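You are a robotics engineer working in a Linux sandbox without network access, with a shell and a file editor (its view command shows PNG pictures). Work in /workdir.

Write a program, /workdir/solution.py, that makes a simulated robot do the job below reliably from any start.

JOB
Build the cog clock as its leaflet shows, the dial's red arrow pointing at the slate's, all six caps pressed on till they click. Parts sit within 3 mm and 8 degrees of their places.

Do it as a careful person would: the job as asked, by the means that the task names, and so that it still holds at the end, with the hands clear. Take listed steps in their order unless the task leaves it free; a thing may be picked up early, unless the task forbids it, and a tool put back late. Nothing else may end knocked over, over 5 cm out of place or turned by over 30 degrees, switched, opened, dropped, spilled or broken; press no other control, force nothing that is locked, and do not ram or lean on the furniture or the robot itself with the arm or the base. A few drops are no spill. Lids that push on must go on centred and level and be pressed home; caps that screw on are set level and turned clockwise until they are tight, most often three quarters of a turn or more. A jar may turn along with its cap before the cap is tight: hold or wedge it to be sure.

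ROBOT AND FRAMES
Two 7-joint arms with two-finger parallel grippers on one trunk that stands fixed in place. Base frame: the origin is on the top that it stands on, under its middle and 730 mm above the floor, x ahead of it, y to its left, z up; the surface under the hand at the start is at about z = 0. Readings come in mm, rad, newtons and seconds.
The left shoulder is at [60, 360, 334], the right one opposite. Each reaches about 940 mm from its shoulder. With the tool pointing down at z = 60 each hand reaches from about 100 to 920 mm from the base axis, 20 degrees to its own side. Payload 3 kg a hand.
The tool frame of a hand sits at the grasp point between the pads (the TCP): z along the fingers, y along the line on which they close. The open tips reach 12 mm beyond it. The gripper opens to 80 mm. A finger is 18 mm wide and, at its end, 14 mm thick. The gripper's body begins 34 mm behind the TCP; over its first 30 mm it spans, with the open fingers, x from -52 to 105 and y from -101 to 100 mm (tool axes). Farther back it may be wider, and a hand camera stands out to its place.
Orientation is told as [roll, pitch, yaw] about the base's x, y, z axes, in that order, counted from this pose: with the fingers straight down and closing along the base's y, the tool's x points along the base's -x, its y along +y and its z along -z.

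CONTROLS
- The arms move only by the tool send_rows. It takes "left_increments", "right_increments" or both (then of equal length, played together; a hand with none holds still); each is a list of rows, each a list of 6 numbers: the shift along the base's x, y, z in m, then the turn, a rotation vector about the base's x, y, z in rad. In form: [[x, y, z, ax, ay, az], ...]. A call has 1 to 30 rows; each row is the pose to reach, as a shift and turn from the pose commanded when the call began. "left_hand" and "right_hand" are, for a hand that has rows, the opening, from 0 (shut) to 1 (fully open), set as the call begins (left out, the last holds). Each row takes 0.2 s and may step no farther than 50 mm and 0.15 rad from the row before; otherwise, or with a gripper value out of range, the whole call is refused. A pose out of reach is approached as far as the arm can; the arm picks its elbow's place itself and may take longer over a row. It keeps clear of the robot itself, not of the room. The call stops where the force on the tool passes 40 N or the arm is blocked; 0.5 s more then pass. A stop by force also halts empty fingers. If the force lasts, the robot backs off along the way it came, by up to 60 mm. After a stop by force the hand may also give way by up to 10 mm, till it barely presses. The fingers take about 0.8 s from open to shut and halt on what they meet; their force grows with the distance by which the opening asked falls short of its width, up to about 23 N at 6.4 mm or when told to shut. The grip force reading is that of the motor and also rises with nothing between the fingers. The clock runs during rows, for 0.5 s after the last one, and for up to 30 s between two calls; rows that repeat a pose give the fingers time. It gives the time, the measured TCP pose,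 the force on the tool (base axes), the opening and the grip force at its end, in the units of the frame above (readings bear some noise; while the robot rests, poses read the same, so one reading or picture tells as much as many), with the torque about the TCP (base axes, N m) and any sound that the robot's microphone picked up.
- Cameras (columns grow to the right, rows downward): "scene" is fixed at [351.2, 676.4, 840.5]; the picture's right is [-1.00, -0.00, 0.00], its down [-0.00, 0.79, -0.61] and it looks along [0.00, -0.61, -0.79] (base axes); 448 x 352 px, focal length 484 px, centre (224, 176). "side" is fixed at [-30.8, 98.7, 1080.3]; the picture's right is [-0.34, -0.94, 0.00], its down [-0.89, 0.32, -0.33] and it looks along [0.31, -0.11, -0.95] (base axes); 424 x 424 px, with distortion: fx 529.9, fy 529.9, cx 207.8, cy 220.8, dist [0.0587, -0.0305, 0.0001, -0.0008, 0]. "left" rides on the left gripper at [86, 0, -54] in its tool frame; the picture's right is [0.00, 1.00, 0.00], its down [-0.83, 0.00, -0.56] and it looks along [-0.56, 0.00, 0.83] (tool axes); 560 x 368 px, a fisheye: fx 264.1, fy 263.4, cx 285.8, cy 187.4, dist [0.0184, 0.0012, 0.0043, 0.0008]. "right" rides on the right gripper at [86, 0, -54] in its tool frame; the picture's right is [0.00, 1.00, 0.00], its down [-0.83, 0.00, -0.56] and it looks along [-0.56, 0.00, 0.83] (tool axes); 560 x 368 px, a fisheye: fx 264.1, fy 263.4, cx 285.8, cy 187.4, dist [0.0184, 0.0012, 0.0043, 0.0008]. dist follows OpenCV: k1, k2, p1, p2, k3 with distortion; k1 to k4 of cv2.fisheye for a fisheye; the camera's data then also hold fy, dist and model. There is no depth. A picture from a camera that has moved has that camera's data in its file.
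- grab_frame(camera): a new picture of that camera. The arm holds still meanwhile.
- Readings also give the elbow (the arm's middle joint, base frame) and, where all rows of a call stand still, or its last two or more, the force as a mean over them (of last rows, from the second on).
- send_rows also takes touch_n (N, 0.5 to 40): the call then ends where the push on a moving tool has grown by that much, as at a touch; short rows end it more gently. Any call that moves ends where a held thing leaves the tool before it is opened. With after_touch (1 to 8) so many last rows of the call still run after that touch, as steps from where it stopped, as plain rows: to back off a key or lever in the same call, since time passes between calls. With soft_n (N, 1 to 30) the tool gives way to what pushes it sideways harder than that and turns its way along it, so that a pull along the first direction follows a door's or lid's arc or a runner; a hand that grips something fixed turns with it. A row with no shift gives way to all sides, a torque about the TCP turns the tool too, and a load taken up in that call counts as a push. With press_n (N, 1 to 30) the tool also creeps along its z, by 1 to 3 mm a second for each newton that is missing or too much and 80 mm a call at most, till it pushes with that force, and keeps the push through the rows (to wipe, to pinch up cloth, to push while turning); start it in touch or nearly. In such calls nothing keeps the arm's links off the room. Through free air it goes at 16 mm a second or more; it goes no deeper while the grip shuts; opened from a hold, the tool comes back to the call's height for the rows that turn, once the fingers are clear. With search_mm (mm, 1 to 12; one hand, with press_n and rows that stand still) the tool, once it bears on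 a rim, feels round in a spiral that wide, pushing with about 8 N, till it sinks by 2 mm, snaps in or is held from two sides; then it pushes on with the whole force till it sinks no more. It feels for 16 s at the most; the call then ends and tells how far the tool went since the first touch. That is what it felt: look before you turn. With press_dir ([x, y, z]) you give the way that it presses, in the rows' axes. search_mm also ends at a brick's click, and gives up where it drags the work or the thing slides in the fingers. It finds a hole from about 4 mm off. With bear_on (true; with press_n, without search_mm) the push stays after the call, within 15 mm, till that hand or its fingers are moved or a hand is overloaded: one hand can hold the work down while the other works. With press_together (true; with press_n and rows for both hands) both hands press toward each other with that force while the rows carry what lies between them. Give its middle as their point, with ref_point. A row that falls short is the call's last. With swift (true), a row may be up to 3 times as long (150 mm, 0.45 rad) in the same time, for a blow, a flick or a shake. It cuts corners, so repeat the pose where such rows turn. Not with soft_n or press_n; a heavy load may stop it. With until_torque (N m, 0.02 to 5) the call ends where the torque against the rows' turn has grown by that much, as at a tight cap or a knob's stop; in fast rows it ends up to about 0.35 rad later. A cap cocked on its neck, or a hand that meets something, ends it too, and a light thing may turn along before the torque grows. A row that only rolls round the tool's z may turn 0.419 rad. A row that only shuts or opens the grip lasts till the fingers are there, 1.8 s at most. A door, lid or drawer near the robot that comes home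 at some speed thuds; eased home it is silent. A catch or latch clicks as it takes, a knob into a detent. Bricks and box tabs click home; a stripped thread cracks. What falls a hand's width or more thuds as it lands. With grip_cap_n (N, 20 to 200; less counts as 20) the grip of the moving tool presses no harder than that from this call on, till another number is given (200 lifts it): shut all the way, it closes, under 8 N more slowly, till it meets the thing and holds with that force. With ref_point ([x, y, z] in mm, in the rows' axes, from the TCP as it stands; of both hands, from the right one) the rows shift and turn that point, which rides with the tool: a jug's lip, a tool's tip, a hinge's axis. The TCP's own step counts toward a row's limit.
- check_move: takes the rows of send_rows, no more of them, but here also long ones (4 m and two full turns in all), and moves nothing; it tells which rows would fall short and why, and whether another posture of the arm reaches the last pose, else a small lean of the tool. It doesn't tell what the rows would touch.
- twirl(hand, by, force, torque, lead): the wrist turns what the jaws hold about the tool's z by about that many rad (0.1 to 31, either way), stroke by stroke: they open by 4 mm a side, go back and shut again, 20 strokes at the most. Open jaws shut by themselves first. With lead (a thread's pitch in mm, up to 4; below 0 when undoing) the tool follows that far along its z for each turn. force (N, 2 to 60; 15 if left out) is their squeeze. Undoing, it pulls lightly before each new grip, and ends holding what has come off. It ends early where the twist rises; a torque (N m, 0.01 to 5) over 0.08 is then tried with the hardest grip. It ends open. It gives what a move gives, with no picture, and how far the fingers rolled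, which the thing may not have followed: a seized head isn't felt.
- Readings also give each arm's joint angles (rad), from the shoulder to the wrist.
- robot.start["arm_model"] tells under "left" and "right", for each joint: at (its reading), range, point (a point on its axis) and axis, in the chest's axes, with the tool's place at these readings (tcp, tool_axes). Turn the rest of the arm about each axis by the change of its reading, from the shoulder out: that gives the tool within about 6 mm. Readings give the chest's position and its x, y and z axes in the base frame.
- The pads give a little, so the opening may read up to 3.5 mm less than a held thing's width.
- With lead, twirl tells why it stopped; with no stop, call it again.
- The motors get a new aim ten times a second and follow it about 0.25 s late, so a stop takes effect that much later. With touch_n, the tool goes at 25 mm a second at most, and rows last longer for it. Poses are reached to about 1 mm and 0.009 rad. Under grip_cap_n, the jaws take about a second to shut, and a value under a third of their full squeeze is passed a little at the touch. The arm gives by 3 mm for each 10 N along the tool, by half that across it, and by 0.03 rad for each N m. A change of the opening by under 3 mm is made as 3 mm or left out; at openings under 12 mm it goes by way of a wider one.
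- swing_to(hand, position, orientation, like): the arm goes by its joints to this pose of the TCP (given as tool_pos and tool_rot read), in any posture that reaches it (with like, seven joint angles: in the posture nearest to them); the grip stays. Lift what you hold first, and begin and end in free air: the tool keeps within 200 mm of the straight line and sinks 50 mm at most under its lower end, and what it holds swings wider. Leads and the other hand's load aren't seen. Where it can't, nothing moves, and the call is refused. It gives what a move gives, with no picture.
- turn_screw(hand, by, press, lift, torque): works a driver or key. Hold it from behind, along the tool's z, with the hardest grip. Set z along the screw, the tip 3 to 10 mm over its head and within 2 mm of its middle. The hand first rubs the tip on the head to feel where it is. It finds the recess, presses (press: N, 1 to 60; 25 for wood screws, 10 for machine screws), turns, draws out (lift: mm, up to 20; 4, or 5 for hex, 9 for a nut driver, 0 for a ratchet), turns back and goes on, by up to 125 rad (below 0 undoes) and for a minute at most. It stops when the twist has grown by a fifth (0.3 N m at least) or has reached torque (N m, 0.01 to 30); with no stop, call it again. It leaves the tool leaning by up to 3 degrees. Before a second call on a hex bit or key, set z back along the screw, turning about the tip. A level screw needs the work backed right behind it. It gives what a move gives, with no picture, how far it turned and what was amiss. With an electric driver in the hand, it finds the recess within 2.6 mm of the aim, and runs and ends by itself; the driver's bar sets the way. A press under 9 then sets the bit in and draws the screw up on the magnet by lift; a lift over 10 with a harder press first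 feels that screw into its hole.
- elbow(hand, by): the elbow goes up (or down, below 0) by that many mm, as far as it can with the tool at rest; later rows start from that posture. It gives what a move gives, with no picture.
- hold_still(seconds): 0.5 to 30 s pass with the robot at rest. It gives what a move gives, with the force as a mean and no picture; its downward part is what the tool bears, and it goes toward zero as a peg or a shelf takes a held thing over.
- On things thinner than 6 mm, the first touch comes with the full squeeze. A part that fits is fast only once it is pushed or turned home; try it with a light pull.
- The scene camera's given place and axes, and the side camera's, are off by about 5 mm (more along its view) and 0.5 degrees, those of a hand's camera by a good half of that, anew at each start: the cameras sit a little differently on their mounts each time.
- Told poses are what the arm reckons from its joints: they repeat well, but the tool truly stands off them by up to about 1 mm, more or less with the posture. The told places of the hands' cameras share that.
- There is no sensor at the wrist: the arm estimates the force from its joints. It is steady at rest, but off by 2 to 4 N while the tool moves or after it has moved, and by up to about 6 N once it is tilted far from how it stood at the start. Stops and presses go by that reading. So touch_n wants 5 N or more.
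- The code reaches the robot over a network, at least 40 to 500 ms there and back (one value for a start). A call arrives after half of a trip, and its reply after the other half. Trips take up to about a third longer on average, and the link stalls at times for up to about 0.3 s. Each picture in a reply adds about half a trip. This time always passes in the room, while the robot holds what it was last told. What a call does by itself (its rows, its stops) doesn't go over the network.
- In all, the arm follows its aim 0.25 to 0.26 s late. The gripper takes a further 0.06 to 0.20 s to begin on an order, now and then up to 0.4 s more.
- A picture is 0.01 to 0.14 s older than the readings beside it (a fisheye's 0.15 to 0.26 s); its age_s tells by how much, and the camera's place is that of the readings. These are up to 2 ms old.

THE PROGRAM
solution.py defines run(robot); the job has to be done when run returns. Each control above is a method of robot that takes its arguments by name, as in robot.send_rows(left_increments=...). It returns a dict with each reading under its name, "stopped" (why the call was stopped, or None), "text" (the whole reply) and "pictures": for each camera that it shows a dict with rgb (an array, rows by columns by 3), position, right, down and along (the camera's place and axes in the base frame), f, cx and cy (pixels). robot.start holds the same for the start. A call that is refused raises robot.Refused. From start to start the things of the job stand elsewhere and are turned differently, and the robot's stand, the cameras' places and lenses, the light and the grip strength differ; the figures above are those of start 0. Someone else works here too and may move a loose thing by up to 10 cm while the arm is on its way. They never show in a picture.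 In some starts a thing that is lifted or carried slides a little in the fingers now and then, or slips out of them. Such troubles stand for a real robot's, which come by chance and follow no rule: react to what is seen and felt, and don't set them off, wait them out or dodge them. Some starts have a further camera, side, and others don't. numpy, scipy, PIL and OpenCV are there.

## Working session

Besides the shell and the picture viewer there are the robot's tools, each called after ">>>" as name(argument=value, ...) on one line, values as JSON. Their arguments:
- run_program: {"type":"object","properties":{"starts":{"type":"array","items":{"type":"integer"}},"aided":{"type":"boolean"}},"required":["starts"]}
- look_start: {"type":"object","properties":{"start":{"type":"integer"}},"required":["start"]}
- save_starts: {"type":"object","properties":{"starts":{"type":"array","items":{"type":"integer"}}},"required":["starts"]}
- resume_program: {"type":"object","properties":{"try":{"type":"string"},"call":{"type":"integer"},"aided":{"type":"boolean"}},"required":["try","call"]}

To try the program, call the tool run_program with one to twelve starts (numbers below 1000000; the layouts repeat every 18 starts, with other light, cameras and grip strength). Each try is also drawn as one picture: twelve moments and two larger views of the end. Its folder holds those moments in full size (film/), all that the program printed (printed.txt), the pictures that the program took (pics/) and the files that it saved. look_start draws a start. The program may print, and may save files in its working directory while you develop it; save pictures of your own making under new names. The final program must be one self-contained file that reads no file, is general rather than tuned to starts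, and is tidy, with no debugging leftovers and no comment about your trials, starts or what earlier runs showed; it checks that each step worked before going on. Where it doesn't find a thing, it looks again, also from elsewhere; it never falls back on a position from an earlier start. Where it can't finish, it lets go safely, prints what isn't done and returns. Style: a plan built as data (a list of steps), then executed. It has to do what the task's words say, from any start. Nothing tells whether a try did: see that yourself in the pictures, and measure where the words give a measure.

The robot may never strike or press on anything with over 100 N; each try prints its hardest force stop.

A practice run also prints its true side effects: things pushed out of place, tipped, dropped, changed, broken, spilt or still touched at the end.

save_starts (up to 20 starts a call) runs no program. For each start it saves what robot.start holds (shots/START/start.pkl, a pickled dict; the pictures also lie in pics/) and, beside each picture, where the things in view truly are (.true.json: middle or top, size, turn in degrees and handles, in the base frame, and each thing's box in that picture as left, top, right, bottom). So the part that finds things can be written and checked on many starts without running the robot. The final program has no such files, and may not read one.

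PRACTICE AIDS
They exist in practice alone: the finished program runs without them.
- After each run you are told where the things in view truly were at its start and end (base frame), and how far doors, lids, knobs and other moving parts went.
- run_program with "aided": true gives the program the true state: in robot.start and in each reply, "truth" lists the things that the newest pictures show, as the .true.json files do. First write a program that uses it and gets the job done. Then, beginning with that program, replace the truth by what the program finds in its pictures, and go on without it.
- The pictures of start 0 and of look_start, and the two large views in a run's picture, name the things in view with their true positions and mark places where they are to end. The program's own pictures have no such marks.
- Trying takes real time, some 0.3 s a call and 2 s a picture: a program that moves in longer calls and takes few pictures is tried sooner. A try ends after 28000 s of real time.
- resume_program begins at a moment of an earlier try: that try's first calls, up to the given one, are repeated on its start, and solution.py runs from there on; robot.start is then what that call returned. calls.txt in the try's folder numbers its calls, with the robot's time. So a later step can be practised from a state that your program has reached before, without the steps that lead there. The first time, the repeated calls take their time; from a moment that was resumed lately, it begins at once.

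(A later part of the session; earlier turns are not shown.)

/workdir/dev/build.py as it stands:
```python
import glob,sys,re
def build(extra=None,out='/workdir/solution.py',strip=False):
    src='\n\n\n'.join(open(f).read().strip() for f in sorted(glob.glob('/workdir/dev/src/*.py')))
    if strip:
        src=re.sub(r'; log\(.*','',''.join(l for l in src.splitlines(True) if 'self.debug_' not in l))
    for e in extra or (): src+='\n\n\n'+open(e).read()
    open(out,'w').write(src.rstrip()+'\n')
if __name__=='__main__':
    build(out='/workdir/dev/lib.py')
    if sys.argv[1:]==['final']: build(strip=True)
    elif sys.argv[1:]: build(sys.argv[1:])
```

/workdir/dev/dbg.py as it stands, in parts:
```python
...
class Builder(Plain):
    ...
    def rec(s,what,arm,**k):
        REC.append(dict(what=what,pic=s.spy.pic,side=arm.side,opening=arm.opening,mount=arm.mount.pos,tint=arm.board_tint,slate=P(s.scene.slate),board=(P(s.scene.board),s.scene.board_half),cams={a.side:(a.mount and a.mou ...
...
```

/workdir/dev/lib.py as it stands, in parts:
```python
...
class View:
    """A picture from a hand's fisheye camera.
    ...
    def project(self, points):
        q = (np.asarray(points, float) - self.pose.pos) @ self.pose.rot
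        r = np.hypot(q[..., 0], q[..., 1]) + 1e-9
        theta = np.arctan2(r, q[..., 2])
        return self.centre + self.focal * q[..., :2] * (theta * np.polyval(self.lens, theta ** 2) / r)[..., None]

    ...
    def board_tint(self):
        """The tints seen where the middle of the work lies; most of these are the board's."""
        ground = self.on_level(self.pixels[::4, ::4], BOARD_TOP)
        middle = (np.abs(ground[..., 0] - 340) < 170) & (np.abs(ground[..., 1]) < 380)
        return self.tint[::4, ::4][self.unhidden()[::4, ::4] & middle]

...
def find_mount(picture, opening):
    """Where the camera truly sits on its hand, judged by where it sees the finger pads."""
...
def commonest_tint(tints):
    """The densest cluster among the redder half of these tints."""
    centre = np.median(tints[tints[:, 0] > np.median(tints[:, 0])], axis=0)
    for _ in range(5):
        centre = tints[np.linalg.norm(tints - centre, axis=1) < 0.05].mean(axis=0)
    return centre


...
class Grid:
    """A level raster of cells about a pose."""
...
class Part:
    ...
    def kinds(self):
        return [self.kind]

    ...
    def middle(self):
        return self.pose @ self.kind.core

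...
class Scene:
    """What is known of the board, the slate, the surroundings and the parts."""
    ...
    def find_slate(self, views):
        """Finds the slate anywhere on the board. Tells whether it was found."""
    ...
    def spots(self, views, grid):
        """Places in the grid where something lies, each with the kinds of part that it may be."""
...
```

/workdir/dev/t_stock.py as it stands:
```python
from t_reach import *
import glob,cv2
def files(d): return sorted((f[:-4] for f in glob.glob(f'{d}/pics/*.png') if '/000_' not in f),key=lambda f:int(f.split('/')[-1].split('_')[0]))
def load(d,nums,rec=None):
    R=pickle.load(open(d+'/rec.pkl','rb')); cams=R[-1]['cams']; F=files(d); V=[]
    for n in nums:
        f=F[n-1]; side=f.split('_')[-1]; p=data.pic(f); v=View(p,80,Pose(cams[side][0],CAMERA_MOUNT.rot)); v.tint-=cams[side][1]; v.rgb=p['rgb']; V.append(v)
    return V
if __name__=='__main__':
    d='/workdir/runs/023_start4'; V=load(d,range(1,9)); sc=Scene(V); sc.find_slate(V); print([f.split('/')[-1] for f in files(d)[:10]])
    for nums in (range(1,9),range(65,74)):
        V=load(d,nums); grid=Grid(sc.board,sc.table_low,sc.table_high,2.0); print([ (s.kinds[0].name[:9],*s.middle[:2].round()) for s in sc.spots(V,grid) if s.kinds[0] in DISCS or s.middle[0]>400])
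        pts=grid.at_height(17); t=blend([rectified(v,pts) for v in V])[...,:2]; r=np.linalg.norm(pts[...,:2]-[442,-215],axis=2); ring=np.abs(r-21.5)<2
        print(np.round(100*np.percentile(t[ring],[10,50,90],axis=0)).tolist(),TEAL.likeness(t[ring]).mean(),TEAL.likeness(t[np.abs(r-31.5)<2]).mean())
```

```bash
cd /workdir/dev; cat > t_faint.py <<'E'
from t_stock import *
rows=[]
for d,c in (('045_start14',(282,330,10)),('045_start5',(240,342,10))):
    d='/workdir/runs/'+d
    import os
    if not os.path.exists(d+'/rec.pkl'): print('no rec')
    F=files(d); V=[]
    mounts={}
    for f in F:
        side=f.split('_')[-1]; p=data.pic(f)
        mounts.setdefault(side,find_mount(p,80)); v=View(p,80,mounts[side]); v.rgb=p['rgb']; v.side=side; V.append(v)
    for side in mounts:
        t=commonest_tint(np.vstack([v.board_tint() for v in V[:9] if v.side==side]))
        for v in V:
            if v.side==side: v.tint-=t
    sc=Scene(V[:9]); sc.find_slate(V[:9]); grid=Grid(sc.board,sc.table_low,sc.table_high,2.0)
    row=[]
    for i in (9,10,11,12,20,21):
        v=V[i]; u=v.project(np.array([c],float))[0]
        row.append(cv2.resize(cv2.getRectSubPix(v.rgb[...,::-1].copy(),(60,60),tuple(map(float,u))),(240,240),interpolation=cv2.INTER_CUBIC))
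        S=[(s.kinds[0].name,s.middle[:2].round().tolist(),round(float(s.weight),2)) for s in sc.spots([v],grid) if np.linalg.norm(s.middle-c)<30]
        print(i,len(sc.spots([v],grid)),S)
    rows.append(np.hstack(row))
    pickle.dump((V,sc),open(f'/tmp/{d[-7:]}.pkl','wb'))
cv2.imwrite('/workdir/view/a.png',np.vstack(rows))
E
timeout 550 python t_faint.py; grep -n -A14 "^class Colour" src/*.py | head -40; grep -n "Colour(" src/25_catalogue.py
```

```text
no rec
9 15 [('middle spacer', [281.0, 332.0], 0.84)]
10 20 [('middle spacer', [280.0, 339.0], 0.8), ('middle spacer', [288.0, 319.0], 0.36)]
11 10 []
12 13 [('middle spacer', [278.0, 320.0], 0.22), ('middle spacer', [283.0, 333.0], 0.86)]
20 8 [('middle spacer', [281.0, 331.0], 0.83)]
21 1 []
no rec
9 13 [('middle spacer', [243.0, 343.0], 0.76)]
10 19 [('middle spacer', [239.0, 351.0], 0.81), ('middle spacer', [249.0, 331.0], 0.62)]
11 15 []
12 12 [('middle spacer', [241.0, 341.0], 0.94)]
20 7 [('middle spacer', [242.0, 344.0], 0.85)]
21 1 []
src/25_catalogue.py:9:class Colour:
src/25_catalogue.py-10-    """The tints that a material shows, measured from the board's: a line from dull to full, and a margin."""
src/25_catalogue.py-11-    dull: tuple
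src/25_catalogue.py-12-    full: tuple
src/25_catalogue.py-13-    margin: float
src/25_catalogue.py-14-    dark: bool = False
src/25_catalogue.py-15-
src/25_catalogue.py-16-    def likeness(self, tint):
src/25_catalogue.py-17-        span = np.subtract(self.full, self.dull)
src/25_catalogue.py-18-        share = np.clip((tint - self.dull) @ span / (span @ span), 0, 1)
src/25_catalogue.py-19-        miss = np.linalg.norm(tint - self.dull - share[..., None] * span, axis=-1)
src/25_catalogue.py-20-        return 1 / (1 + (miss / self.margin) ** 4)
src/25_catalogue.py-21-
src/25_catalogue.py-22-
src/25_catalogue.py-23-BRASS = Colour((0.0, -0.3), (0.25, -1.2), 0.13)
23:BRASS = Colour((0.0, -0.3), (0.25, -1.2), 0.13)
24:COPPER = Colour((0.25, -0.18), (0.8, -0.55), 0.14)
25:TEAL = Colour((-0.6, 0.03), (-1.6, 0.1), 0.15)
26:RED = Colour((0.35, 0.03), (1.3, 0.0), 0.14)
27:TAN = Colour((0.02, -0.17), (0.2, -0.45), 0.11)
28:STEEL = Colour((-0.14, 0.04), (-0.22, 0.08), 0.09)
29:PEARL = Colour((-0.1, -0.03), (-0.2, -0.02), 0.08)
30:CREAM = Colour((-0.13, -0.06), (-0.17, -0.1), 0.09)
31:BLACK = Colour((-0.12, 0.03), (-0.24, 0.06), 0.11, dark=True)
```

View /workdir/view/a.png

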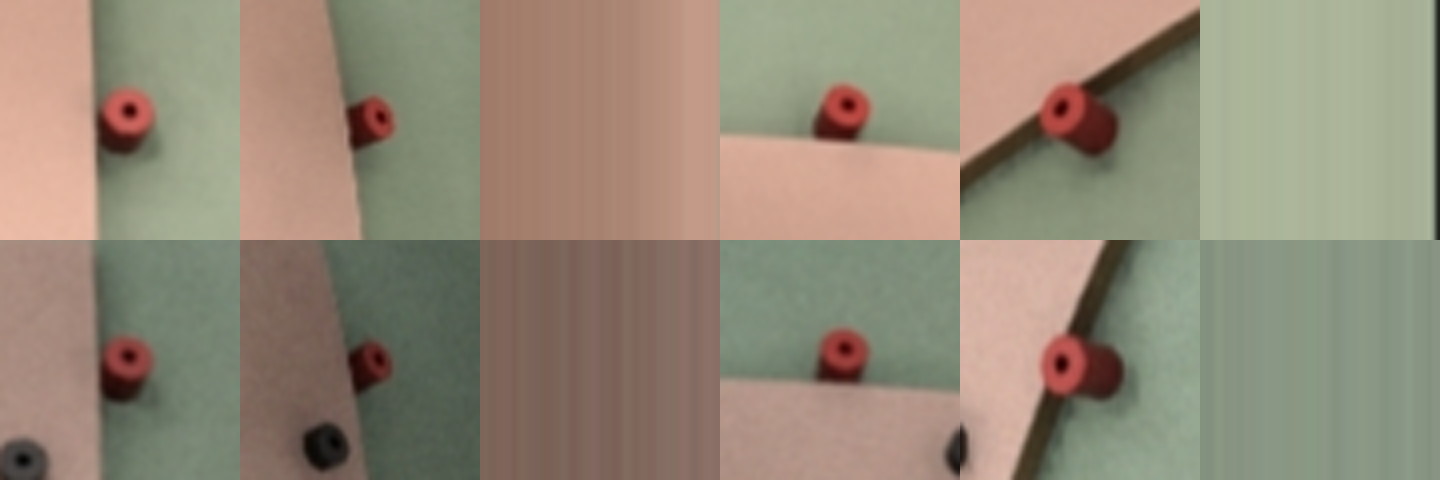

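```bash
cd /workdir; python dev/build.py final; python - <<'E'
import ast,re
s=open('/workdir/solution.py').read(); t=ast.parse(s)
print(len(s.splitlines()),'lines; long:',[i+1 for i,l in enumerate(s.splitlines()) if len(l)>130])
print('leftovers:',[l for l in s.splitlines() if re.search(r'debug|\blog\(|open\(|pickle|truth|start\d|trial',l)])
names=re.findall(r'\w+',s)
from collections import Counter
c=Counter(names)
defs=[n.name for n in ast.walk(t) if isinstance(n,(ast.FunctionDef,ast.ClassDef))]+[x.id for n in t.body if isinstance(n,ast.Assign) for tg in n.targets for x in ast.walk(tg) if isinstance(x,ast.Name)]+[a.asname or a.name for n in t.body if isinstance(n,(ast.Import,ast.ImportFrom)) for a in n.names]
print('unused:',[d for d in defs if c[d]<2 and not d.startswith('__')])
E
head -30 solution.py
```

```text
2122 lines; long: []
leftovers: ['        logs = np.log(cv2.GaussianBlur(rgb, (0, 0), 0.7) + 4)']
unused: []
from contextlib import suppress
from dataclasses import dataclass, replace
from functools import cache, cached_property, partial
from itertools import chain, compress, islice, product

import cv2
import numpy as np
from scipy.spatial.distance import cdist
from scipy.spatial.transform import Rotation
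from scipy.stats import siegelslopes


class Stuck(Exception):
    """The job can't be finished."""


class Trouble(Exception):
    """A step did not go as planned, and may be tried again."""


class Slip(Trouble):
    """A part left the fingers unbidden."""

    def __init__(self, part):
        super().__init__(f"the {part.kind.name} slipped out of the fingers")
        self.part = part


# ---------------------------------------------------------------- geometry
```

>>> run_program(starts=[450,469,489,508,527,546,566,585,604,623,644,663])

```text
start 450: the program ran to its end; ended at 1300 s after 976 calls; force stops 0; side effects: none; picture: runs/046_start450/film.png
truly, at the start (base frame, mm): slate plaque middle [361.0, 34.0, 52.0], turned -4.0 degrees; big brass wheel middle [384.0, 304.0, 18.0], turned 28.0 degrees; copper wheel middle [486.0, 318.0, 18.0], turned 174.0 degrees; short spacer middle [205.0, 263.0, 17.0], turned -36.0 degrees; big steel wheel middle [543.0, -336.0, 13.0], turned -148.0 degrees; teal wheel middle [423.0, -290.0, 18.0], turned 10.0 degrees; short spacer middle [212.0, 296.0, 17.0], turned 179.0 degrees; small brass wheel middle [505.0, 210.0, 18.0], turned -4.0 degrees; middle spacer middle [271.0, 327.0, 22.0], turned -117.0 degrees; tall spacer middle [155.0, 176.0, 15.0], turned -78.0 degrees; clock dial middle [335.0, -292.0, 18.0], turned -90.0 degrees; hour hand middle [284.0, -117.0, 17.0], turned -49.0 degrees; minute hand middle [185.0, -56.0, 5.0], turned 90.0 degrees; pearl cap middle [195.0, 126.0, 18.0], turned -55.0 degrees; pearl cap middle [197.0, -199.0, 18.0], turned -54.0 degrees; pearl cap middle [217.0, 198.0, 18.0], turned 56.0 degrees
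truly, at the end (base frame, mm): slate plaque middle [363.0, 36.0, 52.0], turned -4.0 degrees; big brass wheel middle [301.0, 70.0, 30.0], turned 116.0 degrees; copper wheel middle [285.0, 17.0, 40.0], turned 138.0 degrees; short spacer middle [442.0, 48.0, 29.0], turned -22.0 degrees; big steel wheel middle [422.0, -2.0, 30.0], turned -76.0 degrees; teal wheel middle [442.0, 48.0, 40.0], turned -4.0 degrees; short spacer middle [285.0, 17.0, 29.0], turned -62.0 degrees; small brass wheel middle [416.0, 85.0, 50.0], turned -125.0 degrees; middle spacer middle [416.0, 85.0, 34.0], turned -114.0 degrees; tall spacer middle [363.0, 36.0, 39.0], turned -81.0 degrees; clock dial middle [363.0, 36.0, 60.0], turned -3.0 degrees; hour hand middle [354.0, 42.0, 71.0], turned 54.0 degrees; minute hand middle [378.0, 43.0, 80.0], turned -64.0 degrees; pearl cap middle [441.0, 47.0, 52.0], turned -42.0 degrees; pearl cap middle [363.0, 36.0, 91.0], turned -56.0 degrees; pearl cap middle [422.0, -2.0, 42.0], turned 54.0 degrees
small brass wheel: the small brass wheel slipped out of the fingers
The clock is built.

start 469: the program ran to its end; ended at 1268 s after 992 calls; force stops 0; side effects: none; picture: runs/046_start469/film.png
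truly, at the start (base frame, mm): slate plaque middle [365.0, 0.0, 52.0], turned -90.0 degrees; big brass wheel middle [472.0, 306.0, 18.0], turned 164.0 degrees; copper wheel middle [460.0, 200.0, 18.0], turned -90.0 degrees; short spacer middle [135.0, 211.0, 5.0], turned -165.0 degrees; big steel wheel middle [489.0, -315.0, 18.0], turned -92.0 degrees; teal wheel middle [476.0, -168.0, 18.0], turned 128.0 degrees; short spacer middle [218.0, 118.0, 17.0], turned 50.0 degrees; small brass wheel middle [330.0, 203.0, 18.0], turned -180.0 degrees; middle spacer middle [227.0, 327.0, 22.0], turned -142.0 degrees; tall spacer middle [154.0, 118.0, 15.0], turned 146.0 degrees; clock dial middle [335.0, -292.0, 18.0], turned -90.0 degrees; hour hand middle [147.0, -42.0, 5.0], turned -101.0 degrees; minute hand middle [140.0, 61.0, 5.0], turned -33.0 degrees; pearl cap middle [237.0, 165.0, 18.0], turned -90.0 degrees; pearl cap middle [143.0, -162.0, 6.0], turned 113.0 degrees; pearl cap middle [65.0, 158.0, 6.0], turned 98.0 degrees
truly, at the end (base frame, mm): slate plaque middle [365.0, -4.0, 52.0], turned -90.0 degrees; big brass wheel middle [395.0, 60.0, 30.0], turned 150.0 degrees; copper wheel middle [341.0, 72.0, 40.0], turned -89.0 degrees; short spacer middle [382.0, -82.0, 29.0], turned -150.0 degrees; big steel wheel middle [332.0, -67.0, 30.0], turned -90.0 degrees; teal wheel middle [382.0, -82.0, 40.0], turned 90.0 degrees; short spacer middle [341.0, 72.0, 29.0], turned 3.0 degrees; small brass wheel middle [417.0, -54.0, 50.0], turned 149.0 degrees; middle spacer middle [417.0, -54.0, 34.0], turned -139.0 degrees; tall spacer middle [365.0, -4.0, 39.0], turned 150.0 degrees; clock dial middle [365.0, -4.0, 60.0], turned -86.0 degrees; hour hand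 middle [372.0, 5.0, 71.0], turned -32.0 degrees; minute hand middle [375.0, -18.0, 80.0], turned -148.0 degrees; pearl cap middle [332.0, -66.0, 42.0], turned -91.0 degrees; pearl cap middle [395.0, 60.0, 42.0], turned 111.0 degrees; pearl cap middle [383.0, -82.0, 52.0], turned 99.0 degrees
big steel wheel: the big steel wheel slipped out of the fingers
short spacer: the short spacer slipped out of the fingers
The clock is built.

start 489: the program ran to its end; ended at 2044 s after 1530 calls; force stops 0; side effects: none; picture: runs/046_start489/film.png
truly, at the start (base frame, mm): slate plaque middle [365.0, 0.0, 52.0], turned -90.0 degrees; big brass wheel middle [515.0, 280.0, 18.0], turned 162.0 degrees; copper wheel middle [362.0, 295.0, 18.0], turned -66.0 degrees; short spacer middle [218.0, 334.0, 17.0], turned 16.0 degrees; big steel wheel middle [511.0, -363.0, 18.0], turned -135.0 degrees; teal wheel middle [385.0, -180.0, 18.0], turned 108.0 degrees; short spacer middle [131.0, 146.0, 5.0], turned 149.0 degrees; small brass wheel middle [389.0, 175.0, 18.0], turned 67.0 degrees; middle spacer middle [305.0, 397.0, 10.0], turned 113.0 degrees; tall spacer middle [177.0, 349.0, 15.0], turned -161.0 degrees; clock dial middle [327.0, -335.0, 18.0], turned -95.0 degrees; hour hand middle [230.0, -52.0, 17.0], turned 40.0 degrees; minute hand middle [110.0, -151.0, 5.0], turned -53.0 degrees; pearl cap middle [237.0, 165.0, 18.0], turned -90.0 degrees; pearl cap middle [209.0, -200.0, 18.0], turned 5.0 degrees; pearl cap middle [253.0, 202.0, 18.0], turned 15.0 degrees
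truly, at the end (base frame, mm): slate plaque middle [363.0, -3.0, 52.0], turned -90.0 degrees; big brass wheel middle [394.0, 60.0, 30.0], turned -150.0 degrees; copper wheel middle [340.0, 72.0, 40.0], turned -89.0 degrees; short spacer middle [380.0, -82.0, 29.0], turned -57.0 degrees; big steel wheel middle [329.0, -66.0, 30.0], turned -161.0 degrees; teal wheel middle [380.0, -82.0, 40.0], turned 179.0 degrees; short spacer middle [339.0, 72.0, 29.0], turned -106.0 degrees; small brass wheel middle [415.0, -53.0, 50.0], turned 28.0 degrees; middle spacer middle [415.0, -53.0, 34.0], turned 118.0 degrees; tall spacer middle [363.0, -3.0, 39.0], turned -166.0 degrees; clock dial middle [363.0, -3.0, 60.0], turned -87.0 degrees; hour hand middle [369.0, 6.0, 71.0], turned -31.0 degrees; minute hand middle [373.0, -14.0, 78.0], turned -158.0 degrees; pearl cap middle [393.0, 61.0, 42.0], turned -64.0 degrees; pearl cap middle [329.0, -65.0, 42.0], turned 7.0 degrees; pearl cap middle [339.0, 73.0, 52.0], turned 1.0 degrees
minute hand: the minute hand does not sit right
minute hand: the minute hand does not show where it was
Stopping: no hand can get at the minute hand.
Not done: the minute hand on the centre pin.
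Not done: the cap on the centre pin.

start 508: the program ran to its end; ended at 1418 s after 1079 calls; force stops 0; side effects: none; picture: runs/046_start508/film.png
truly, at the start (base frame, mm): slate plaque middle [424.0, -15.0, 52.0], turned -100.0 degrees; big brass wheel middle [493.0, 294.0, 18.0], turned 175.0 degrees; copper wheel middle [386.0, 161.0, 18.0], turned -175.0 degrees; short spacer middle [190.0, 311.0, 17.0], turned 49.0 degrees; big steel wheel middle [508.0, -352.0, 18.0], turned -54.0 degrees; teal wheel middle [443.0, -216.0, 18.0], turned -47.0 degrees; short spacer middle [279.0, 168.0, 17.0], turned -156.0 degrees; small brass wheel middle [387.0, 231.0, 18.0], turned -173.0 degrees; middle spacer middle [274.0, 406.0, 10.0], turned -87.0 degrees; tall spacer middle [162.0, 208.0, 15.0], turned 131.0 degrees; clock dial middle [323.0, -334.0, 18.0], turned -69.0 degrees; hour hand middle [220.0, -24.0, 17.0], turned -13.0 degrees; minute hand middle [139.0, -246.0, 5.0], turned 73.0 degrees; pearl cap middle [96.0, 170.0, 6.0], turned 20.0 degrees; pearl cap middle [207.0, -147.0, 18.0], turned 13.0 degrees; pearl cap middle [61.0, 244.0, 6.0], turned 16.0 degrees
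truly, at the end (base frame, mm): slate plaque middle [427.0, -14.0, 52.0], turned -100.0 degrees; big brass wheel middle [468.0, 44.0, 30.0], turned -160.0 degrees; copper wheel middle [416.0, 65.0, 40.0], turned 117.0 degrees; short spacer middle [431.0, -94.0, 29.0], turned 3.0 degrees; big steel wheel middle [383.0, -70.0, 30.0], turned -101.0 degrees; teal wheel middle [431.0, -95.0, 40.0], turned -100.0 degrees; short spacer middle [416.0, 65.0, 29.0], turned 28.0 degrees; small brass wheel middle [470.0, -73.0, 50.0], turned -99.0 degrees; middle spacer middle [470.0, -72.0, 34.0], turned -101.0 degrees; tall spacer middle [427.0, -15.0, 39.0], turned 137.0 degrees; clock dial middle [427.0, -14.0, 60.0], turned -98.0 degrees; hour hand middle [435.0, -6.0, 71.0], turned -42.0 degrees; minute hand middle [433.0, -30.0, 80.0], turned -159.0 degrees; pearl cap middle [431.0, -94.0, 52.0], turned 37.0 degrees; pearl cap middle [383.0, -70.0, 42.0], turned -101.0 degrees; pearl cap middle [427.0, -14.0, 91.0], turned 22.0 degrees
The clock is built.

start 527: the program ran to its end; ended at 1447 s after 968 calls; force stops 0; side effects: none; picture: runs/046_start527/film.png
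truly, at the start (base frame, mm): slate plaque middle [344.0, -32.0, 52.0], turned 19.0 degrees; big brass wheel middle [426.0, 274.0, 18.0], turned 164.0 degrees; copper wheel middle [454.0, 159.0, 18.0], turned -91.0 degrees; short spacer middle [260.0, 113.0, 17.0], turned 157.0 degrees; big steel wheel middle [510.0, -339.0, 17.0], turned 80.0 degrees; teal wheel middle [343.0, -238.0, 18.0], turned 146.0 degrees; short spacer middle [281.0, 306.0, 17.0], turned -166.0 degrees; small brass wheel middle [377.0, 181.0, 18.0], turned 141.0 degrees; middle spacer middle [241.0, 342.0, 10.0], turned -160.0 degrees; tall spacer middle [149.0, 239.0, 15.0], turned 11.0 degrees; clock dial middle [293.0, -366.0, 18.0], turned -169.0 degrees; hour hand middle [138.0, -25.0, 5.0], turned -89.0 degrees; minute hand middle [137.0, 34.0, 5.0], turned 117.0 degrees; pearl cap middle [249.0, 149.0, 18.0], turned 130.0 degrees; pearl cap middle [181.0, -181.0, 18.0], turned -90.0 degrees; pearl cap middle [216.0, 196.0, 18.0], turned 137.0 degrees
truly, at the end (base frame, mm): slate plaque middle [342.0, -30.0, 52.0], turned 19.0 degrees; big brass wheel middle [272.0, -22.0, 30.0], turned -161.0 degrees; copper wheel middle [277.0, -77.0, 40.0], turned -125.0 degrees; short spacer middle [277.0, -77.0, 29.0], turned 70.0 degrees; big steel wheel middle [412.0, -43.0, 30.0], turned -128.0 degrees; teal wheel middle [410.0, 11.0, 40.0], turned -162.0 degrees; short spacer middle [411.0, 11.0, 29.0], turned -135.0 degrees; small brass wheel middle [373.0, 35.0, 50.0], turned 139.0 degrees; middle spacer middle [373.0, 35.0, 34.0], turned -156.0 degrees; tall spacer middle [342.0, -30.0, 39.0], turned 24.0 degrees; clock dial middle [342.0, -31.0, 60.0], turned 19.0 degrees;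 hour hand middle [332.0, -28.0, 71.0], turned 76.0 degrees; minute hand middle [353.0, -18.0, 80.0], turned -41.0 degrees; pearl cap middle [412.0, -43.0, 42.0], turned 135.0 degrees; pearl cap middle [272.0, -22.0, 42.0], turned -87.0 degrees; pearl cap middle [278.0, -77.0, 52.0], turned 140.0 degrees
The clock is built.

start 546: the program ran to its end; ended at 1561 s after 1056 calls; force stops 0; side effects: none; picture: runs/046_start546/film.png
truly, at the start (base frame, mm): slate plaque middle [412.0, -117.0, 52.0], turned 1.0 degrees; big brass wheel middle [532.0, 219.0, 15.0], turned 61.0 degrees; copper wheel middle [370.0, 199.0, 18.0], turned 90.0 degrees; short spacer middle [208.0, 203.0, 17.0], turned 22.0 degrees; big steel wheel middle [522.0, -458.0, 18.0], turned -172.0 degrees; teal wheel middle [435.0, -327.0, 18.0], turned 56.0 degrees; short spacer middle [245.0, 206.0, 17.0], turned -75.0 degrees; small brass wheel middle [378.0, 127.0, 18.0], turned -129.0 degrees; middle spacer middle [159.0, 203.0, 10.0], turned -124.0 degrees; tall spacer middle [297.0, 216.0, 27.0], turned -49.0 degrees; clock dial middle [332.0, -411.0, 18.0], turned 82.0 degrees; hour hand middle [189.0, -242.0, 17.0], turned 147.0 degrees; minute hand middle [213.0, -149.0, 17.0], turned 66.0 degrees; pearl cap middle [147.0, 121.0, 6.0], turned 64.0 degrees; pearl cap middle [58.0, -203.0, 6.0], turned -124.0 degrees; pearl cap middle [181.0, 85.0, 6.0], turned -101.0 degrees
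truly, at the end (base frame, mm): slate plaque middle [416.0, -118.0, 52.0], turned 1.0 degrees; big brass wheel middle [352.0, -89.0, 30.0], turned 60.0 degrees; copper wheel middle [340.0, -143.0, 40.0], turned 73.0 degrees; short spacer middle [340.0, -143.0, 29.0], turned 84.0 degrees; big steel wheel middle [479.0, -152.0, 30.0], turned -144.0 degrees; teal wheel middle [493.0, -100.0, 40.0], turned -89.0 degrees; short spacer middle [494.0, -100.0, 29.0], turned -48.0 degrees; small brass wheel middle [466.0, -65.0, 50.0], turned 2.0 degrees; middle spacer middle [466.0, -66.0, 34.0], turned -114.0 degrees; tall spacer middle [416.0, -118.0, 39.0], turned -53.0 degrees; clock dial middle [416.0, -118.0, 60.0], turned 1.0 degrees; hour hand middle [407.0, -113.0, 71.0], turned 58.0 degrees; minute hand middle [430.0, -109.0, 80.0], turned -57.0 degrees; pearl cap middle [478.0, -152.0, 42.0], turned -30.0 degrees; pearl cap middle [340.0, -143.0, 52.0], turned -100.0 degrees; pearl cap middle [416.0, -118.0, 91.0], turned -102.0 degrees
short spacer: the short spacer slipped out of the fingers
The clock is built.

start 566: the program ran to its end; ended at 1723 s after 1050 calls; force stops 0; side effects: none; picture: runs/046_start566/film.png
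truly, at the start (base frame, mm): slate plaque middle [371.0, 19.0, 52.0], turned -88.0 degrees; big brass wheel middle [423.0, 360.0, 18.0], turned 165.0 degrees; copper wheel middle [380.0, 231.0, 18.0], turned -61.0 degrees; short spacer middle [166.0, 447.0, 5.0], turned 161.0 degrees; big steel wheel middle [385.0, -294.0, 18.0], turned 96.0 degrees; teal wheel middle [499.0, -206.0, 6.0], turned 81.0 degrees; short spacer middle [159.0, 272.0, 17.0], turned -40.0 degrees; small brass wheel middle [302.0, 254.0, 18.0], turned -106.0 degrees; middle spacer middle [161.0, 173.0, 22.0], turned -88.0 degrees; tall spacer middle [91.0, 203.0, 15.0], turned -8.0 degrees; clock dial middle [285.0, -242.0, 18.0], turned -90.0 degrees; hour hand middle [33.0, -218.0, 5.0], turned 47.0 degrees; minute hand middle [181.0, 72.0, 17.0], turned 127.0 degrees; pearl cap middle [37.0, 198.0, 6.0], turned 49.0 degrees; pearl cap middle [173.0, -56.0, 18.0], turned 117.0 degrees; pearl cap middle [5.0, 236.0, 6.0], turned 105.0 degrees
truly, at the end (base frame, mm): slate plaque middle [373.0, 21.0, 52.0], turned -88.0 degrees; big brass wheel middle [400.0, 86.0, 30.0], turned 152.0 degrees; copper wheel middle [346.0, 95.0, 40.0], turned -88.0 degrees; short spacer middle [393.0, -56.0, 29.0], turned 91.0 degrees; big steel wheel middle [341.0, -42.0, 30.0], turned -16.0 degrees; teal wheel middle [393.0, -56.0, 40.0], turned 92.0 degrees; short spacer middle [346.0, 96.0, 29.0], turned -99.0 degrees; small brass wheel middle [426.0, -27.0, 50.0], turned -88.0 degrees; middle spacer middle [427.0, -27.0, 34.0], turned -69.0 degrees; tall spacer middle [373.0, 21.0, 39.0], turned -8.0 degrees; clock dial middle [373.0, 21.0, 60.0], turned -87.0 degrees; hour hand middle [378.0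, 30.0, 71.0], turned -31.0 degrees; minute hand middle [382.0, 7.0, 80.0], turned -148.0 degrees; pearl cap middle [393.0, -57.0, 52.0], turned 30.0 degrees; pearl cap middle [400.0, 86.0, 42.0], turned 115.0 degrees; pearl cap middle [373.0, 21.0, 91.0], turned 123.0 degrees
cap: the cap slipped out of the fingers
The clock is built.

start 585: the program ran to its end; ended at 1734 s after 1368 calls; force stops 1, the hardest at 49 N; side effects: none; picture: runs/046_start585/film.png
truly, at the start (base frame, mm): slate plaque middle [315.0, 0.0, 52.0], turned -90.0 degrees; big brass wheel middle [330.0, 300.0, 18.0], turned -123.0 degrees; copper wheel middle [402.0, 171.0, 18.0], turned -103.0 degrees; short spacer middle [153.0, 156.0, 17.0], turned -19.0 degrees; big steel wheel middle [457.0, -331.0, 18.0], turned -93.0 degrees; teal wheel middle [427.0, -235.0, 18.0], turned -17.0 degrees; short spacer middle [158.0, 200.0, 17.0], turned -78.0 degrees; small brass wheel middle [315.0, 190.0, 18.0], turned -90.0 degrees; middle spacer middle [131.0, 248.0, 10.0], turned -68.0 degrees; tall spacer middle [103.0, 168.0, 15.0], turned 104.0 degrees; clock dial middle [259.0, -278.0, 18.0], turned 155.0 degrees; hour hand middle [112.0, 46.0, 5.0], turned -128.0 degrees; minute hand middle [173.0, -52.0, 17.0], turned -167.0 degrees; pearl cap middle [63.0, 159.0, 6.0], turned -140.0 degrees; pearl cap middle [187.0, -144.0, 18.0], turned 114.0 degrees; pearl cap middle [-29.0, 111.0, 6.0], turned -106.0 degrees
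truly, at the end (base frame, mm): slate plaque middle [314.0, -2.0, 52.0], turned -90.0 degrees; big brass wheel middle [344.0, 62.0, 30.0], turned -90.0 degrees; copper wheel middle [290.0, 74.0, 40.0], turned -161.0 degrees; short spacer middle [290.0, 74.0, 29.0], turned 110.0 degrees; big steel wheel middle [280.0, -64.0, 30.0], turned -18.0 degrees; teal wheel middle [331.0, -80.0, 40.0], turned -91.0 degrees; short spacer middle [331.0, -80.0, 29.0], turned -79.0 degrees; small brass wheel middle [366.0, -52.0, 50.0], turned -90.0 degrees; middle spacer middle [366.0, -52.0, 34.0], turned -126.0 degrees; tall spacer middle [314.0, -2.0, 39.0], turned 104.0 degrees; clock dial middle [314.0, -2.0, 60.0], turned -91.0 degrees; hour hand middle [320.0, 7.0, 71.0], turned -33.0 degrees; minute hand middle [323.0, -16.0, 79.0], turned -150.0 degrees; pearl cap middle [290.0, 74.0, 52.0], turned -173.0 degrees; pearl cap middle [280.0, -64.0, 42.0], turned 72.0 degrees; pearl cap middle [331.0, -80.0, 52.0], turned -53.0 degrees
The clock is built.

start 604: the program ran to its end; ended at 1673 s after 1107 calls; force stops 0; side effects: none; picture: runs/046_start604/film.png
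truly, at the start (base frame, mm): slate plaque middle [397.0, -93.0, 52.0], turned 12.0 degrees; big brass wheel middle [344.0, 86.0, 18.0], turned 6.0 degrees; copper wheel middle [497.0, 187.0, 18.0], turned 2.0 degrees; short spacer middle [182.0, 313.0, 8.0], turned 94.0 degrees; big steel wheel middle [523.0, -344.0, 17.0], turned -45.0 degrees; teal wheel middle [422.0, -323.0, 18.0], turned 119.0 degrees; short spacer middle [257.0, 288.0, 17.0], turned 127.0 degrees; small brass wheel middle [353.0, 267.0, 18.0], turned 19.0 degrees; middle spacer middle [290.0, 403.0, 10.0], turned -54.0 degrees; tall spacer middle [299.0, 301.0, 27.0], turned 78.0 degrees; clock dial middle [307.0, -277.0, 18.0], turned 92.0 degrees; hour hand middle [237.0, 97.0, 17.0], turned -39.0 degrees; minute hand middle [136.0, -55.0, 5.0], turned 127.0 degrees; pearl cap middle [125.0, 136.0, 6.0], turned -97.0 degrees; pearl cap middle [205.0, -188.0, 18.0], turned 78.0 degrees; pearl cap middle [260.0, 231.0, 18.0], turned 53.0 degrees
truly, at the end (base frame, mm): slate plaque middle [399.0, -93.0, 52.0], turned 12.0 degrees; big brass wheel middle [331.0, -77.0, 30.0], turned -48.0 degrees; copper wheel middle [330.0, -133.0, 40.0], turned 12.0 degrees; short spacer middle [473.0, -60.0, 29.0], turned -176.0 degrees; big steel wheel middle [467.0, -114.0, 30.0], turned 12.0 degrees; teal wheel middle [472.0, -60.0, 40.0], turned 102.0 degrees; short spacer middle [330.0, -132.0, 29.0], turned 79.0 degrees; small brass wheel middle [438.0, -32.0, 50.0], turned 12.0 degrees; middle spacer middle [438.0, -32.0, 34.0], turned -59.0 degrees; tall spacer middle [399.0, -93.0, 39.0], turned 76.0 degrees; clock dial middle [400.0, -93.0, 60.0], turned 13.0 degrees; hour hand middle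 [390.0, -90.0, 71.0], turned 69.0 degrees; minute hand middle [412.0, -82.0, 79.0], turned -48.0 degrees; pearl cap middle [472.0, -61.0, 52.0], turned -100.0 degrees; pearl cap middle [467.0, -114.0, 42.0], turned 121.0 degrees; pearl cap middle [438.0, -32.0, 62.0], turned 52.0 degrees
short spacer: the short spacer slipped out of the fingers
The clock is built.

start 623: the program ran to its end; ended at 1002 s after 816 calls; force stops 0; side effects: none; picture: runs/046_start623/film.png
truly, at the start (base frame, mm): slate plaque middle [365.0, 0.0, 52.0], turned -90.0 degrees; big brass wheel middle [445.0, 283.0, 18.0], turned 20.0 degrees; copper wheel middle [411.0, 187.0, 18.0], turned 106.0 degrees; short spacer middle [193.0, 174.0, 17.0], turned 23.0 degrees; big steel wheel middle [463.0, -350.0, 18.0], turned 78.0 degrees; teal wheel middle [462.0, -227.0, 18.0], turned -34.0 degrees; short spacer middle [228.0, 403.0, 5.0], turned 171.0 degrees; small brass wheel middle [492.0, 64.0, 18.0], turned -74.0 degrees; middle spacer middle [204.0, 283.0, 22.0], turned 118.0 degrees; tall spacer middle [215.0, 219.0, 27.0], turned 173.0 degrees; clock dial middle [335.0, -292.0, 18.0], turned -90.0 degrees; hour hand middle [203.0, -316.0, 17.0], turned -130.0 degrees; minute hand middle [205.0, -53.0, 17.0], turned -67.0 degrees; pearl cap middle [220.0, 125.0, 18.0], turned 61.0 degrees; pearl cap middle [181.0, -173.0, 6.0], turned 175.0 degrees; pearl cap middle [263.0, 193.0, 18.0], turned 103.0 degrees
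truly, at the end (base frame, mm): slate plaque middle [365.0, 0.0, 52.0], turned -90.0 degrees; big brass wheel middle [395.0, 64.0, 30.0], turned 30.0 degrees; copper wheel middle [341.0, 76.0, 40.0], turned 53.0 degrees; short spacer middle [341.0, 76.0, 29.0], turned 7.0 degrees; big steel wheel middle [331.0, -62.0, 30.0], turned 126.0 degrees; teal wheel middle [383.0, -78.0, 40.0], turned 0.0 degrees; short spacer middle [383.0, -78.0, 29.0], turned 134.0 degrees; small brass wheel middle [418.0, -50.0, 50.0], turned -91.0 degrees; middle spacer middle [418.0, -50.0, 34.0], turned 119.0 degrees; tall spacer middle [366.0, 0.0, 39.0], turned 174.0 degrees; clock dial middle [335.0, -292.0, 18.0], turned -90.0 degrees; hour hand middle [203.0, -316.0, 17.0], turned -130.0 degrees; minute hand middle [205.0, -53.0, 17.0], turned -67.0 degrees; pearl cap middle [247.0, 171.0, 18.0], turned 63.0 degrees; pearl cap middle [181.0, -173.0, 6.0], turned 175.0 degrees; pearl cap middle [263.0, 193.0, 18.0], turned 103.0 degrees
cap: the fingers met something on their way to the cap
cap: the fingers met something on their way to the cap
cap: the fingers met something on their way to the cap
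cap: the fingers met something on their way to the cap
cap: the fingers met something on their way to the cap
cap: the fingers met something on their way to the cap
cap: the fingers met something on their way to the cap
cap: the fingers met something on their way to the cap
cap: the fingers met something on their way to the cap
cap: the fingers met something on their way to the cap
cap: the fingers met something on their way to the cap
cap: the fingers met something on their way to the cap
cap: the fingers met something on their way to the cap
cap: the fingers met something on their way to the cap
Stopping: the cap could not be put on the lower right pin.
Not done: the cap on the lower right pin.
Not done: the cap on the upper left pin.
Not done: the cap on the left pin.
Not done: the cap on the right pin.
Not done: the cap on the upper right pin.
Not done: the dial on the centre pin.
Not done: the hour hand on the centre pin.
Not done: the minute hand on the centre pin.
Not done: the cap on the centre pin.

start 644: the program ran to its end; ended at 1538 s after 1101 calls; force stops 1, the hardest at 45 N; side effects: none; picture: runs/046_start644/film.png
truly, at the start (base frame, mm): slate plaque middle [365.0, -50.0, 52.0], turned -90.0 degrees; big brass wheel middle [329.0, 142.0, 18.0], turned 49.0 degrees; copper wheel middle [475.0, 158.0, 18.0], turned 64.0 degrees; short spacer middle [251.0, 189.0, 17.0], turned -179.0 degrees; big steel wheel middle [489.0, -385.0, 18.0], turned 74.0 degrees; teal wheel middle [433.0, -224.0, 18.0], turned 37.0 degrees; short spacer middle [177.0, 210.0, 8.0], turned -88.0 degrees; small brass wheel middle [499.0, -15.0, 18.0], turned 72.0 degrees; middle spacer middle [282.0, 330.0, 10.0], turned -108.0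 degrees; tall spacer middle [164.0, 300.0, 8.0], turned 88.0 degrees; clock dial middle [335.0, -342.0, 18.0], turned -90.0 degrees; hour hand middle [187.0, -69.0, 16.0], turned -89.0 degrees; minute hand middle [326.0, -467.0, 5.0], turned 172.0 degrees; pearl cap middle [226.0, 61.0, 18.0], turned 10.0 degrees; pearl cap middle [204.0, -168.0, 18.0], turned 23.0 degrees; pearl cap middle [227.0, 132.0, 18.0], turned -58.0 degrees
truly, at the end (base frame, mm): slate plaque middle [362.0, -49.0, 52.0], turned -90.0 degrees; big brass wheel middle [392.0, 16.0, 30.0], turned 90.0 degrees; copper wheel middle [338.0, 27.0, 40.0], turned -17.0 degrees; short spacer middle [338.0, 28.0, 29.0], turned 45.0 degrees; big steel wheel middle [328.0, -111.0, 30.0], turned -18.0 degrees; teal wheel middle [379.0, -126.0, 40.0], turned 2.0 degrees; short spacer middle [379.0, -127.0, 29.0], turned -87.0 degrees; small brass wheel middle [414.0, -98.0, 50.0], turned 31.0 degrees; middle spacer middle [415.0, -98.0, 34.0], turned -108.0 degrees; tall spacer middle [362.0, -49.0, 39.0], turned 23.0 degrees; clock dial middle [362.0, -48.0, 60.0], turned -89.0 degrees; hour hand middle [368.0, -39.0, 71.0], turned -32.0 degrees; minute hand middle [370.0, -63.0, 80.0], turned -150.0 degrees; pearl cap middle [392.0, 15.0, 42.0], turned -19.0 degrees; pearl cap middle [329.0, -111.0, 42.0], turned 21.0 degrees; pearl cap middle [338.0, 27.0, 52.0], turned -59.0 degrees
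The clock is built.

start 663: the program ran to its end; ended at 1507 s after 1064 calls; force stops 0; side effects: none; picture: runs/046_start663/film.png
truly, at the start (base frame, mm): slate plaque middle [375.0, 34.0, 52.0], turned -172.0 degrees; big brass wheel middle [450.0, 310.0, 18.0], turned -90.0 degrees; copper wheel middle [485.0, 209.0, 18.0], turned -29.0 degrees; short spacer middle [206.0, 217.0, 17.0], turned 42.0 degrees; big steel wheel middle [476.0, -333.0, 18.0], turned -107.0 degrees; teal wheel middle [442.0, -197.0, 18.0], turned 170.0 degrees; short spacer middle [283.0, 384.0, 8.0], turned -179.0 degrees; small brass wheel middle [363.0, 234.0, 18.0], turned 143.0 degrees; middle spacer middle [244.0, 303.0, 22.0], turned -13.0 degrees; tall spacer middle [287.0, 229.0, 27.0], turned 86.0 degrees; clock dial middle [335.0, -292.0, 18.0], turned -90.0 degrees; hour hand middle [195.0, -309.0, 17.0], turned 113.0 degrees; minute hand middle [98.0, -118.0, 5.0], turned 149.0 degrees; pearl cap middle [200.0, 152.0, 18.0], turned 175.0 degrees; pearl cap middle [197.0, -175.0, 18.0], turned -68.0 degrees; pearl cap middle [254.0, 245.0, 18.0], turned 73.0 degrees
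truly, at the end (base frame, mm): slate plaque middle [375.0, 31.0, 52.0], turned -172.0 degrees; big brass wheel middle [442.0, 10.0, 30.0], turned -112.0 degrees; copper wheel middle [446.0, 65.0, 40.0], turned -28.0 degrees; short spacer middle [446.0, 65.0, 29.0], turned 141.0 degrees; big steel wheel middle [308.0, 56.0, 30.0], turned -171.0 degrees; teal wheel middle [299.0, 4.0, 40.0], turned -173.0 degrees; short spacer middle [299.0, 3.0, 29.0], turned 29.0 degrees; small brass wheel middle [332.0, -27.0, 50.0], turned -172.0 degrees; middle spacer middle [332.0, -28.0, 34.0], turned -66.0 degrees; tall spacer middle [375.0, 31.0, 39.0], turned 95.0 degrees; clock dial middle [375.0, 31.0, 60.0], turned -172.0 degrees; hour hand middle [384.0, 26.0, 71.0], turned -116.0 degrees; minute hand middle [361.0, 20.0, 80.0], turned 129.0 degrees; pearl cap middle [300.0, 4.0, 52.0], turned 152.0 degrees; pearl cap middle [332.0, -27.0, 62.0], turned -59.0 degrees; pearl cap middle [375.0, 31.0, 91.0], turned 72.0 degrees
The clock is built.
```

```bash
cd /workdir; ls runs/046_start623/pics/*.png | xargs -n1 basename | sort -n | tr '\n' ' ' | tail -c 620; echo; ls runs/046_start623/pics/*.png | wc -l; python - <<'E'
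import glob,json
F=sorted((f for f in glob.glob('/workdir/runs/046_start623/pics/*.json') if '/000_' not in f and 'true' not in f),key=lambda f:int(f.split('/')[-1].split('_')[0]))
for i,f in list(enumerate(F,1))[-24:]:
    d=json.load(open(f)); print(i,f.split('/')[-1],[round(v) for v in d['position']],[round(v,2) for v in d['along']])
E
```

```text
left.png 487_left.png 495_left.png 504_left.png 513_left.png 520_left.png 527_left.png 534_left.png 542_left.png 552_left.png 559_left.png 567_left.png 576_left.png 584_left.png 592_left.png 601_left.png 608_left.png 617_left.png 626_left.png 633_left.png 641_left.png 651_left.png 658_left.png 666_left.png 675_left.png 682_left.png 691_left.png 700_left.png 707_left.png 715_left.png 724_left.png 732_left.png 740_left.png 749_left.png 756_left.png 764_left.png 774_left.png 781_left.png 789_left.png 798_left.png 805_left.png 813_left.png 823_left.png 830_left.png 838_left.png 847_left.png 854_left.png 863_left.png 
104
77 675_left.json [250, 204, 155] [0.13, -0.1, -0.99]
78 682_left.json [367, 153, 178] [-0.22, 0.09, -0.97]
79 691_left.json [233, 211, 141] [0.13, -0.08, -0.99]
80 700_left.json [249, 204, 155] [0.12, -0.1, -0.99]
81 707_left.json [368, 153, 178] [-0.22, 0.09, -0.97]
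82 715_left.json [232, 210, 141] [0.14, -0.08, -0.99]
83 724_left.json [250, 204, 155] [0.12, -0.11, -0.99]
84 732_left.json [368, 154, 178] [-0.22, 0.08, -0.97]
85 740_left.json [232, 210, 141] [0.14, -0.08, -0.99]
86 749_left.json [247, 198, 154] [0.15, -0.05, -0.99]
87 756_left.json [368, 154, 178] [-0.22, 0.08, -0.97]
88 764_left.json [232, 211, 140] [0.14, -0.08, -0.99]
89 774_left.json [250, 204, 155] [0.12, -0.1, -0.99]
90 781_left.json [368, 154, 178] [-0.23, 0.08, -0.97]
91 789_left.json [232, 211, 140] [0.14, -0.08, -0.99]
92 798_left.json [250, 204, 154] [0.12, -0.1, -0.99]
93 805_left.json [368, 154, 178] [-0.23, 0.08, -0.97]
94 813_left.json [232, 210, 140] [0.14, -0.08, -0.99]
95 823_left.json [250, 204, 155] [0.12, -0.1, -0.99]
96 830_left.json [369, 154, 178] [-0.23, 0.08, -0.97]
97 838_left.json [233, 210, 140] [0.14, -0.08, -0.99]
98 847_left.json [250, 203, 155] [0.12, -0.1, -0.99]
99 854_left.json [367, 153, 178] [-0.23, 0.08, -0.97]
100 863_left.json [232, 210, 141] [0.14, -0.08, -0.99]
```

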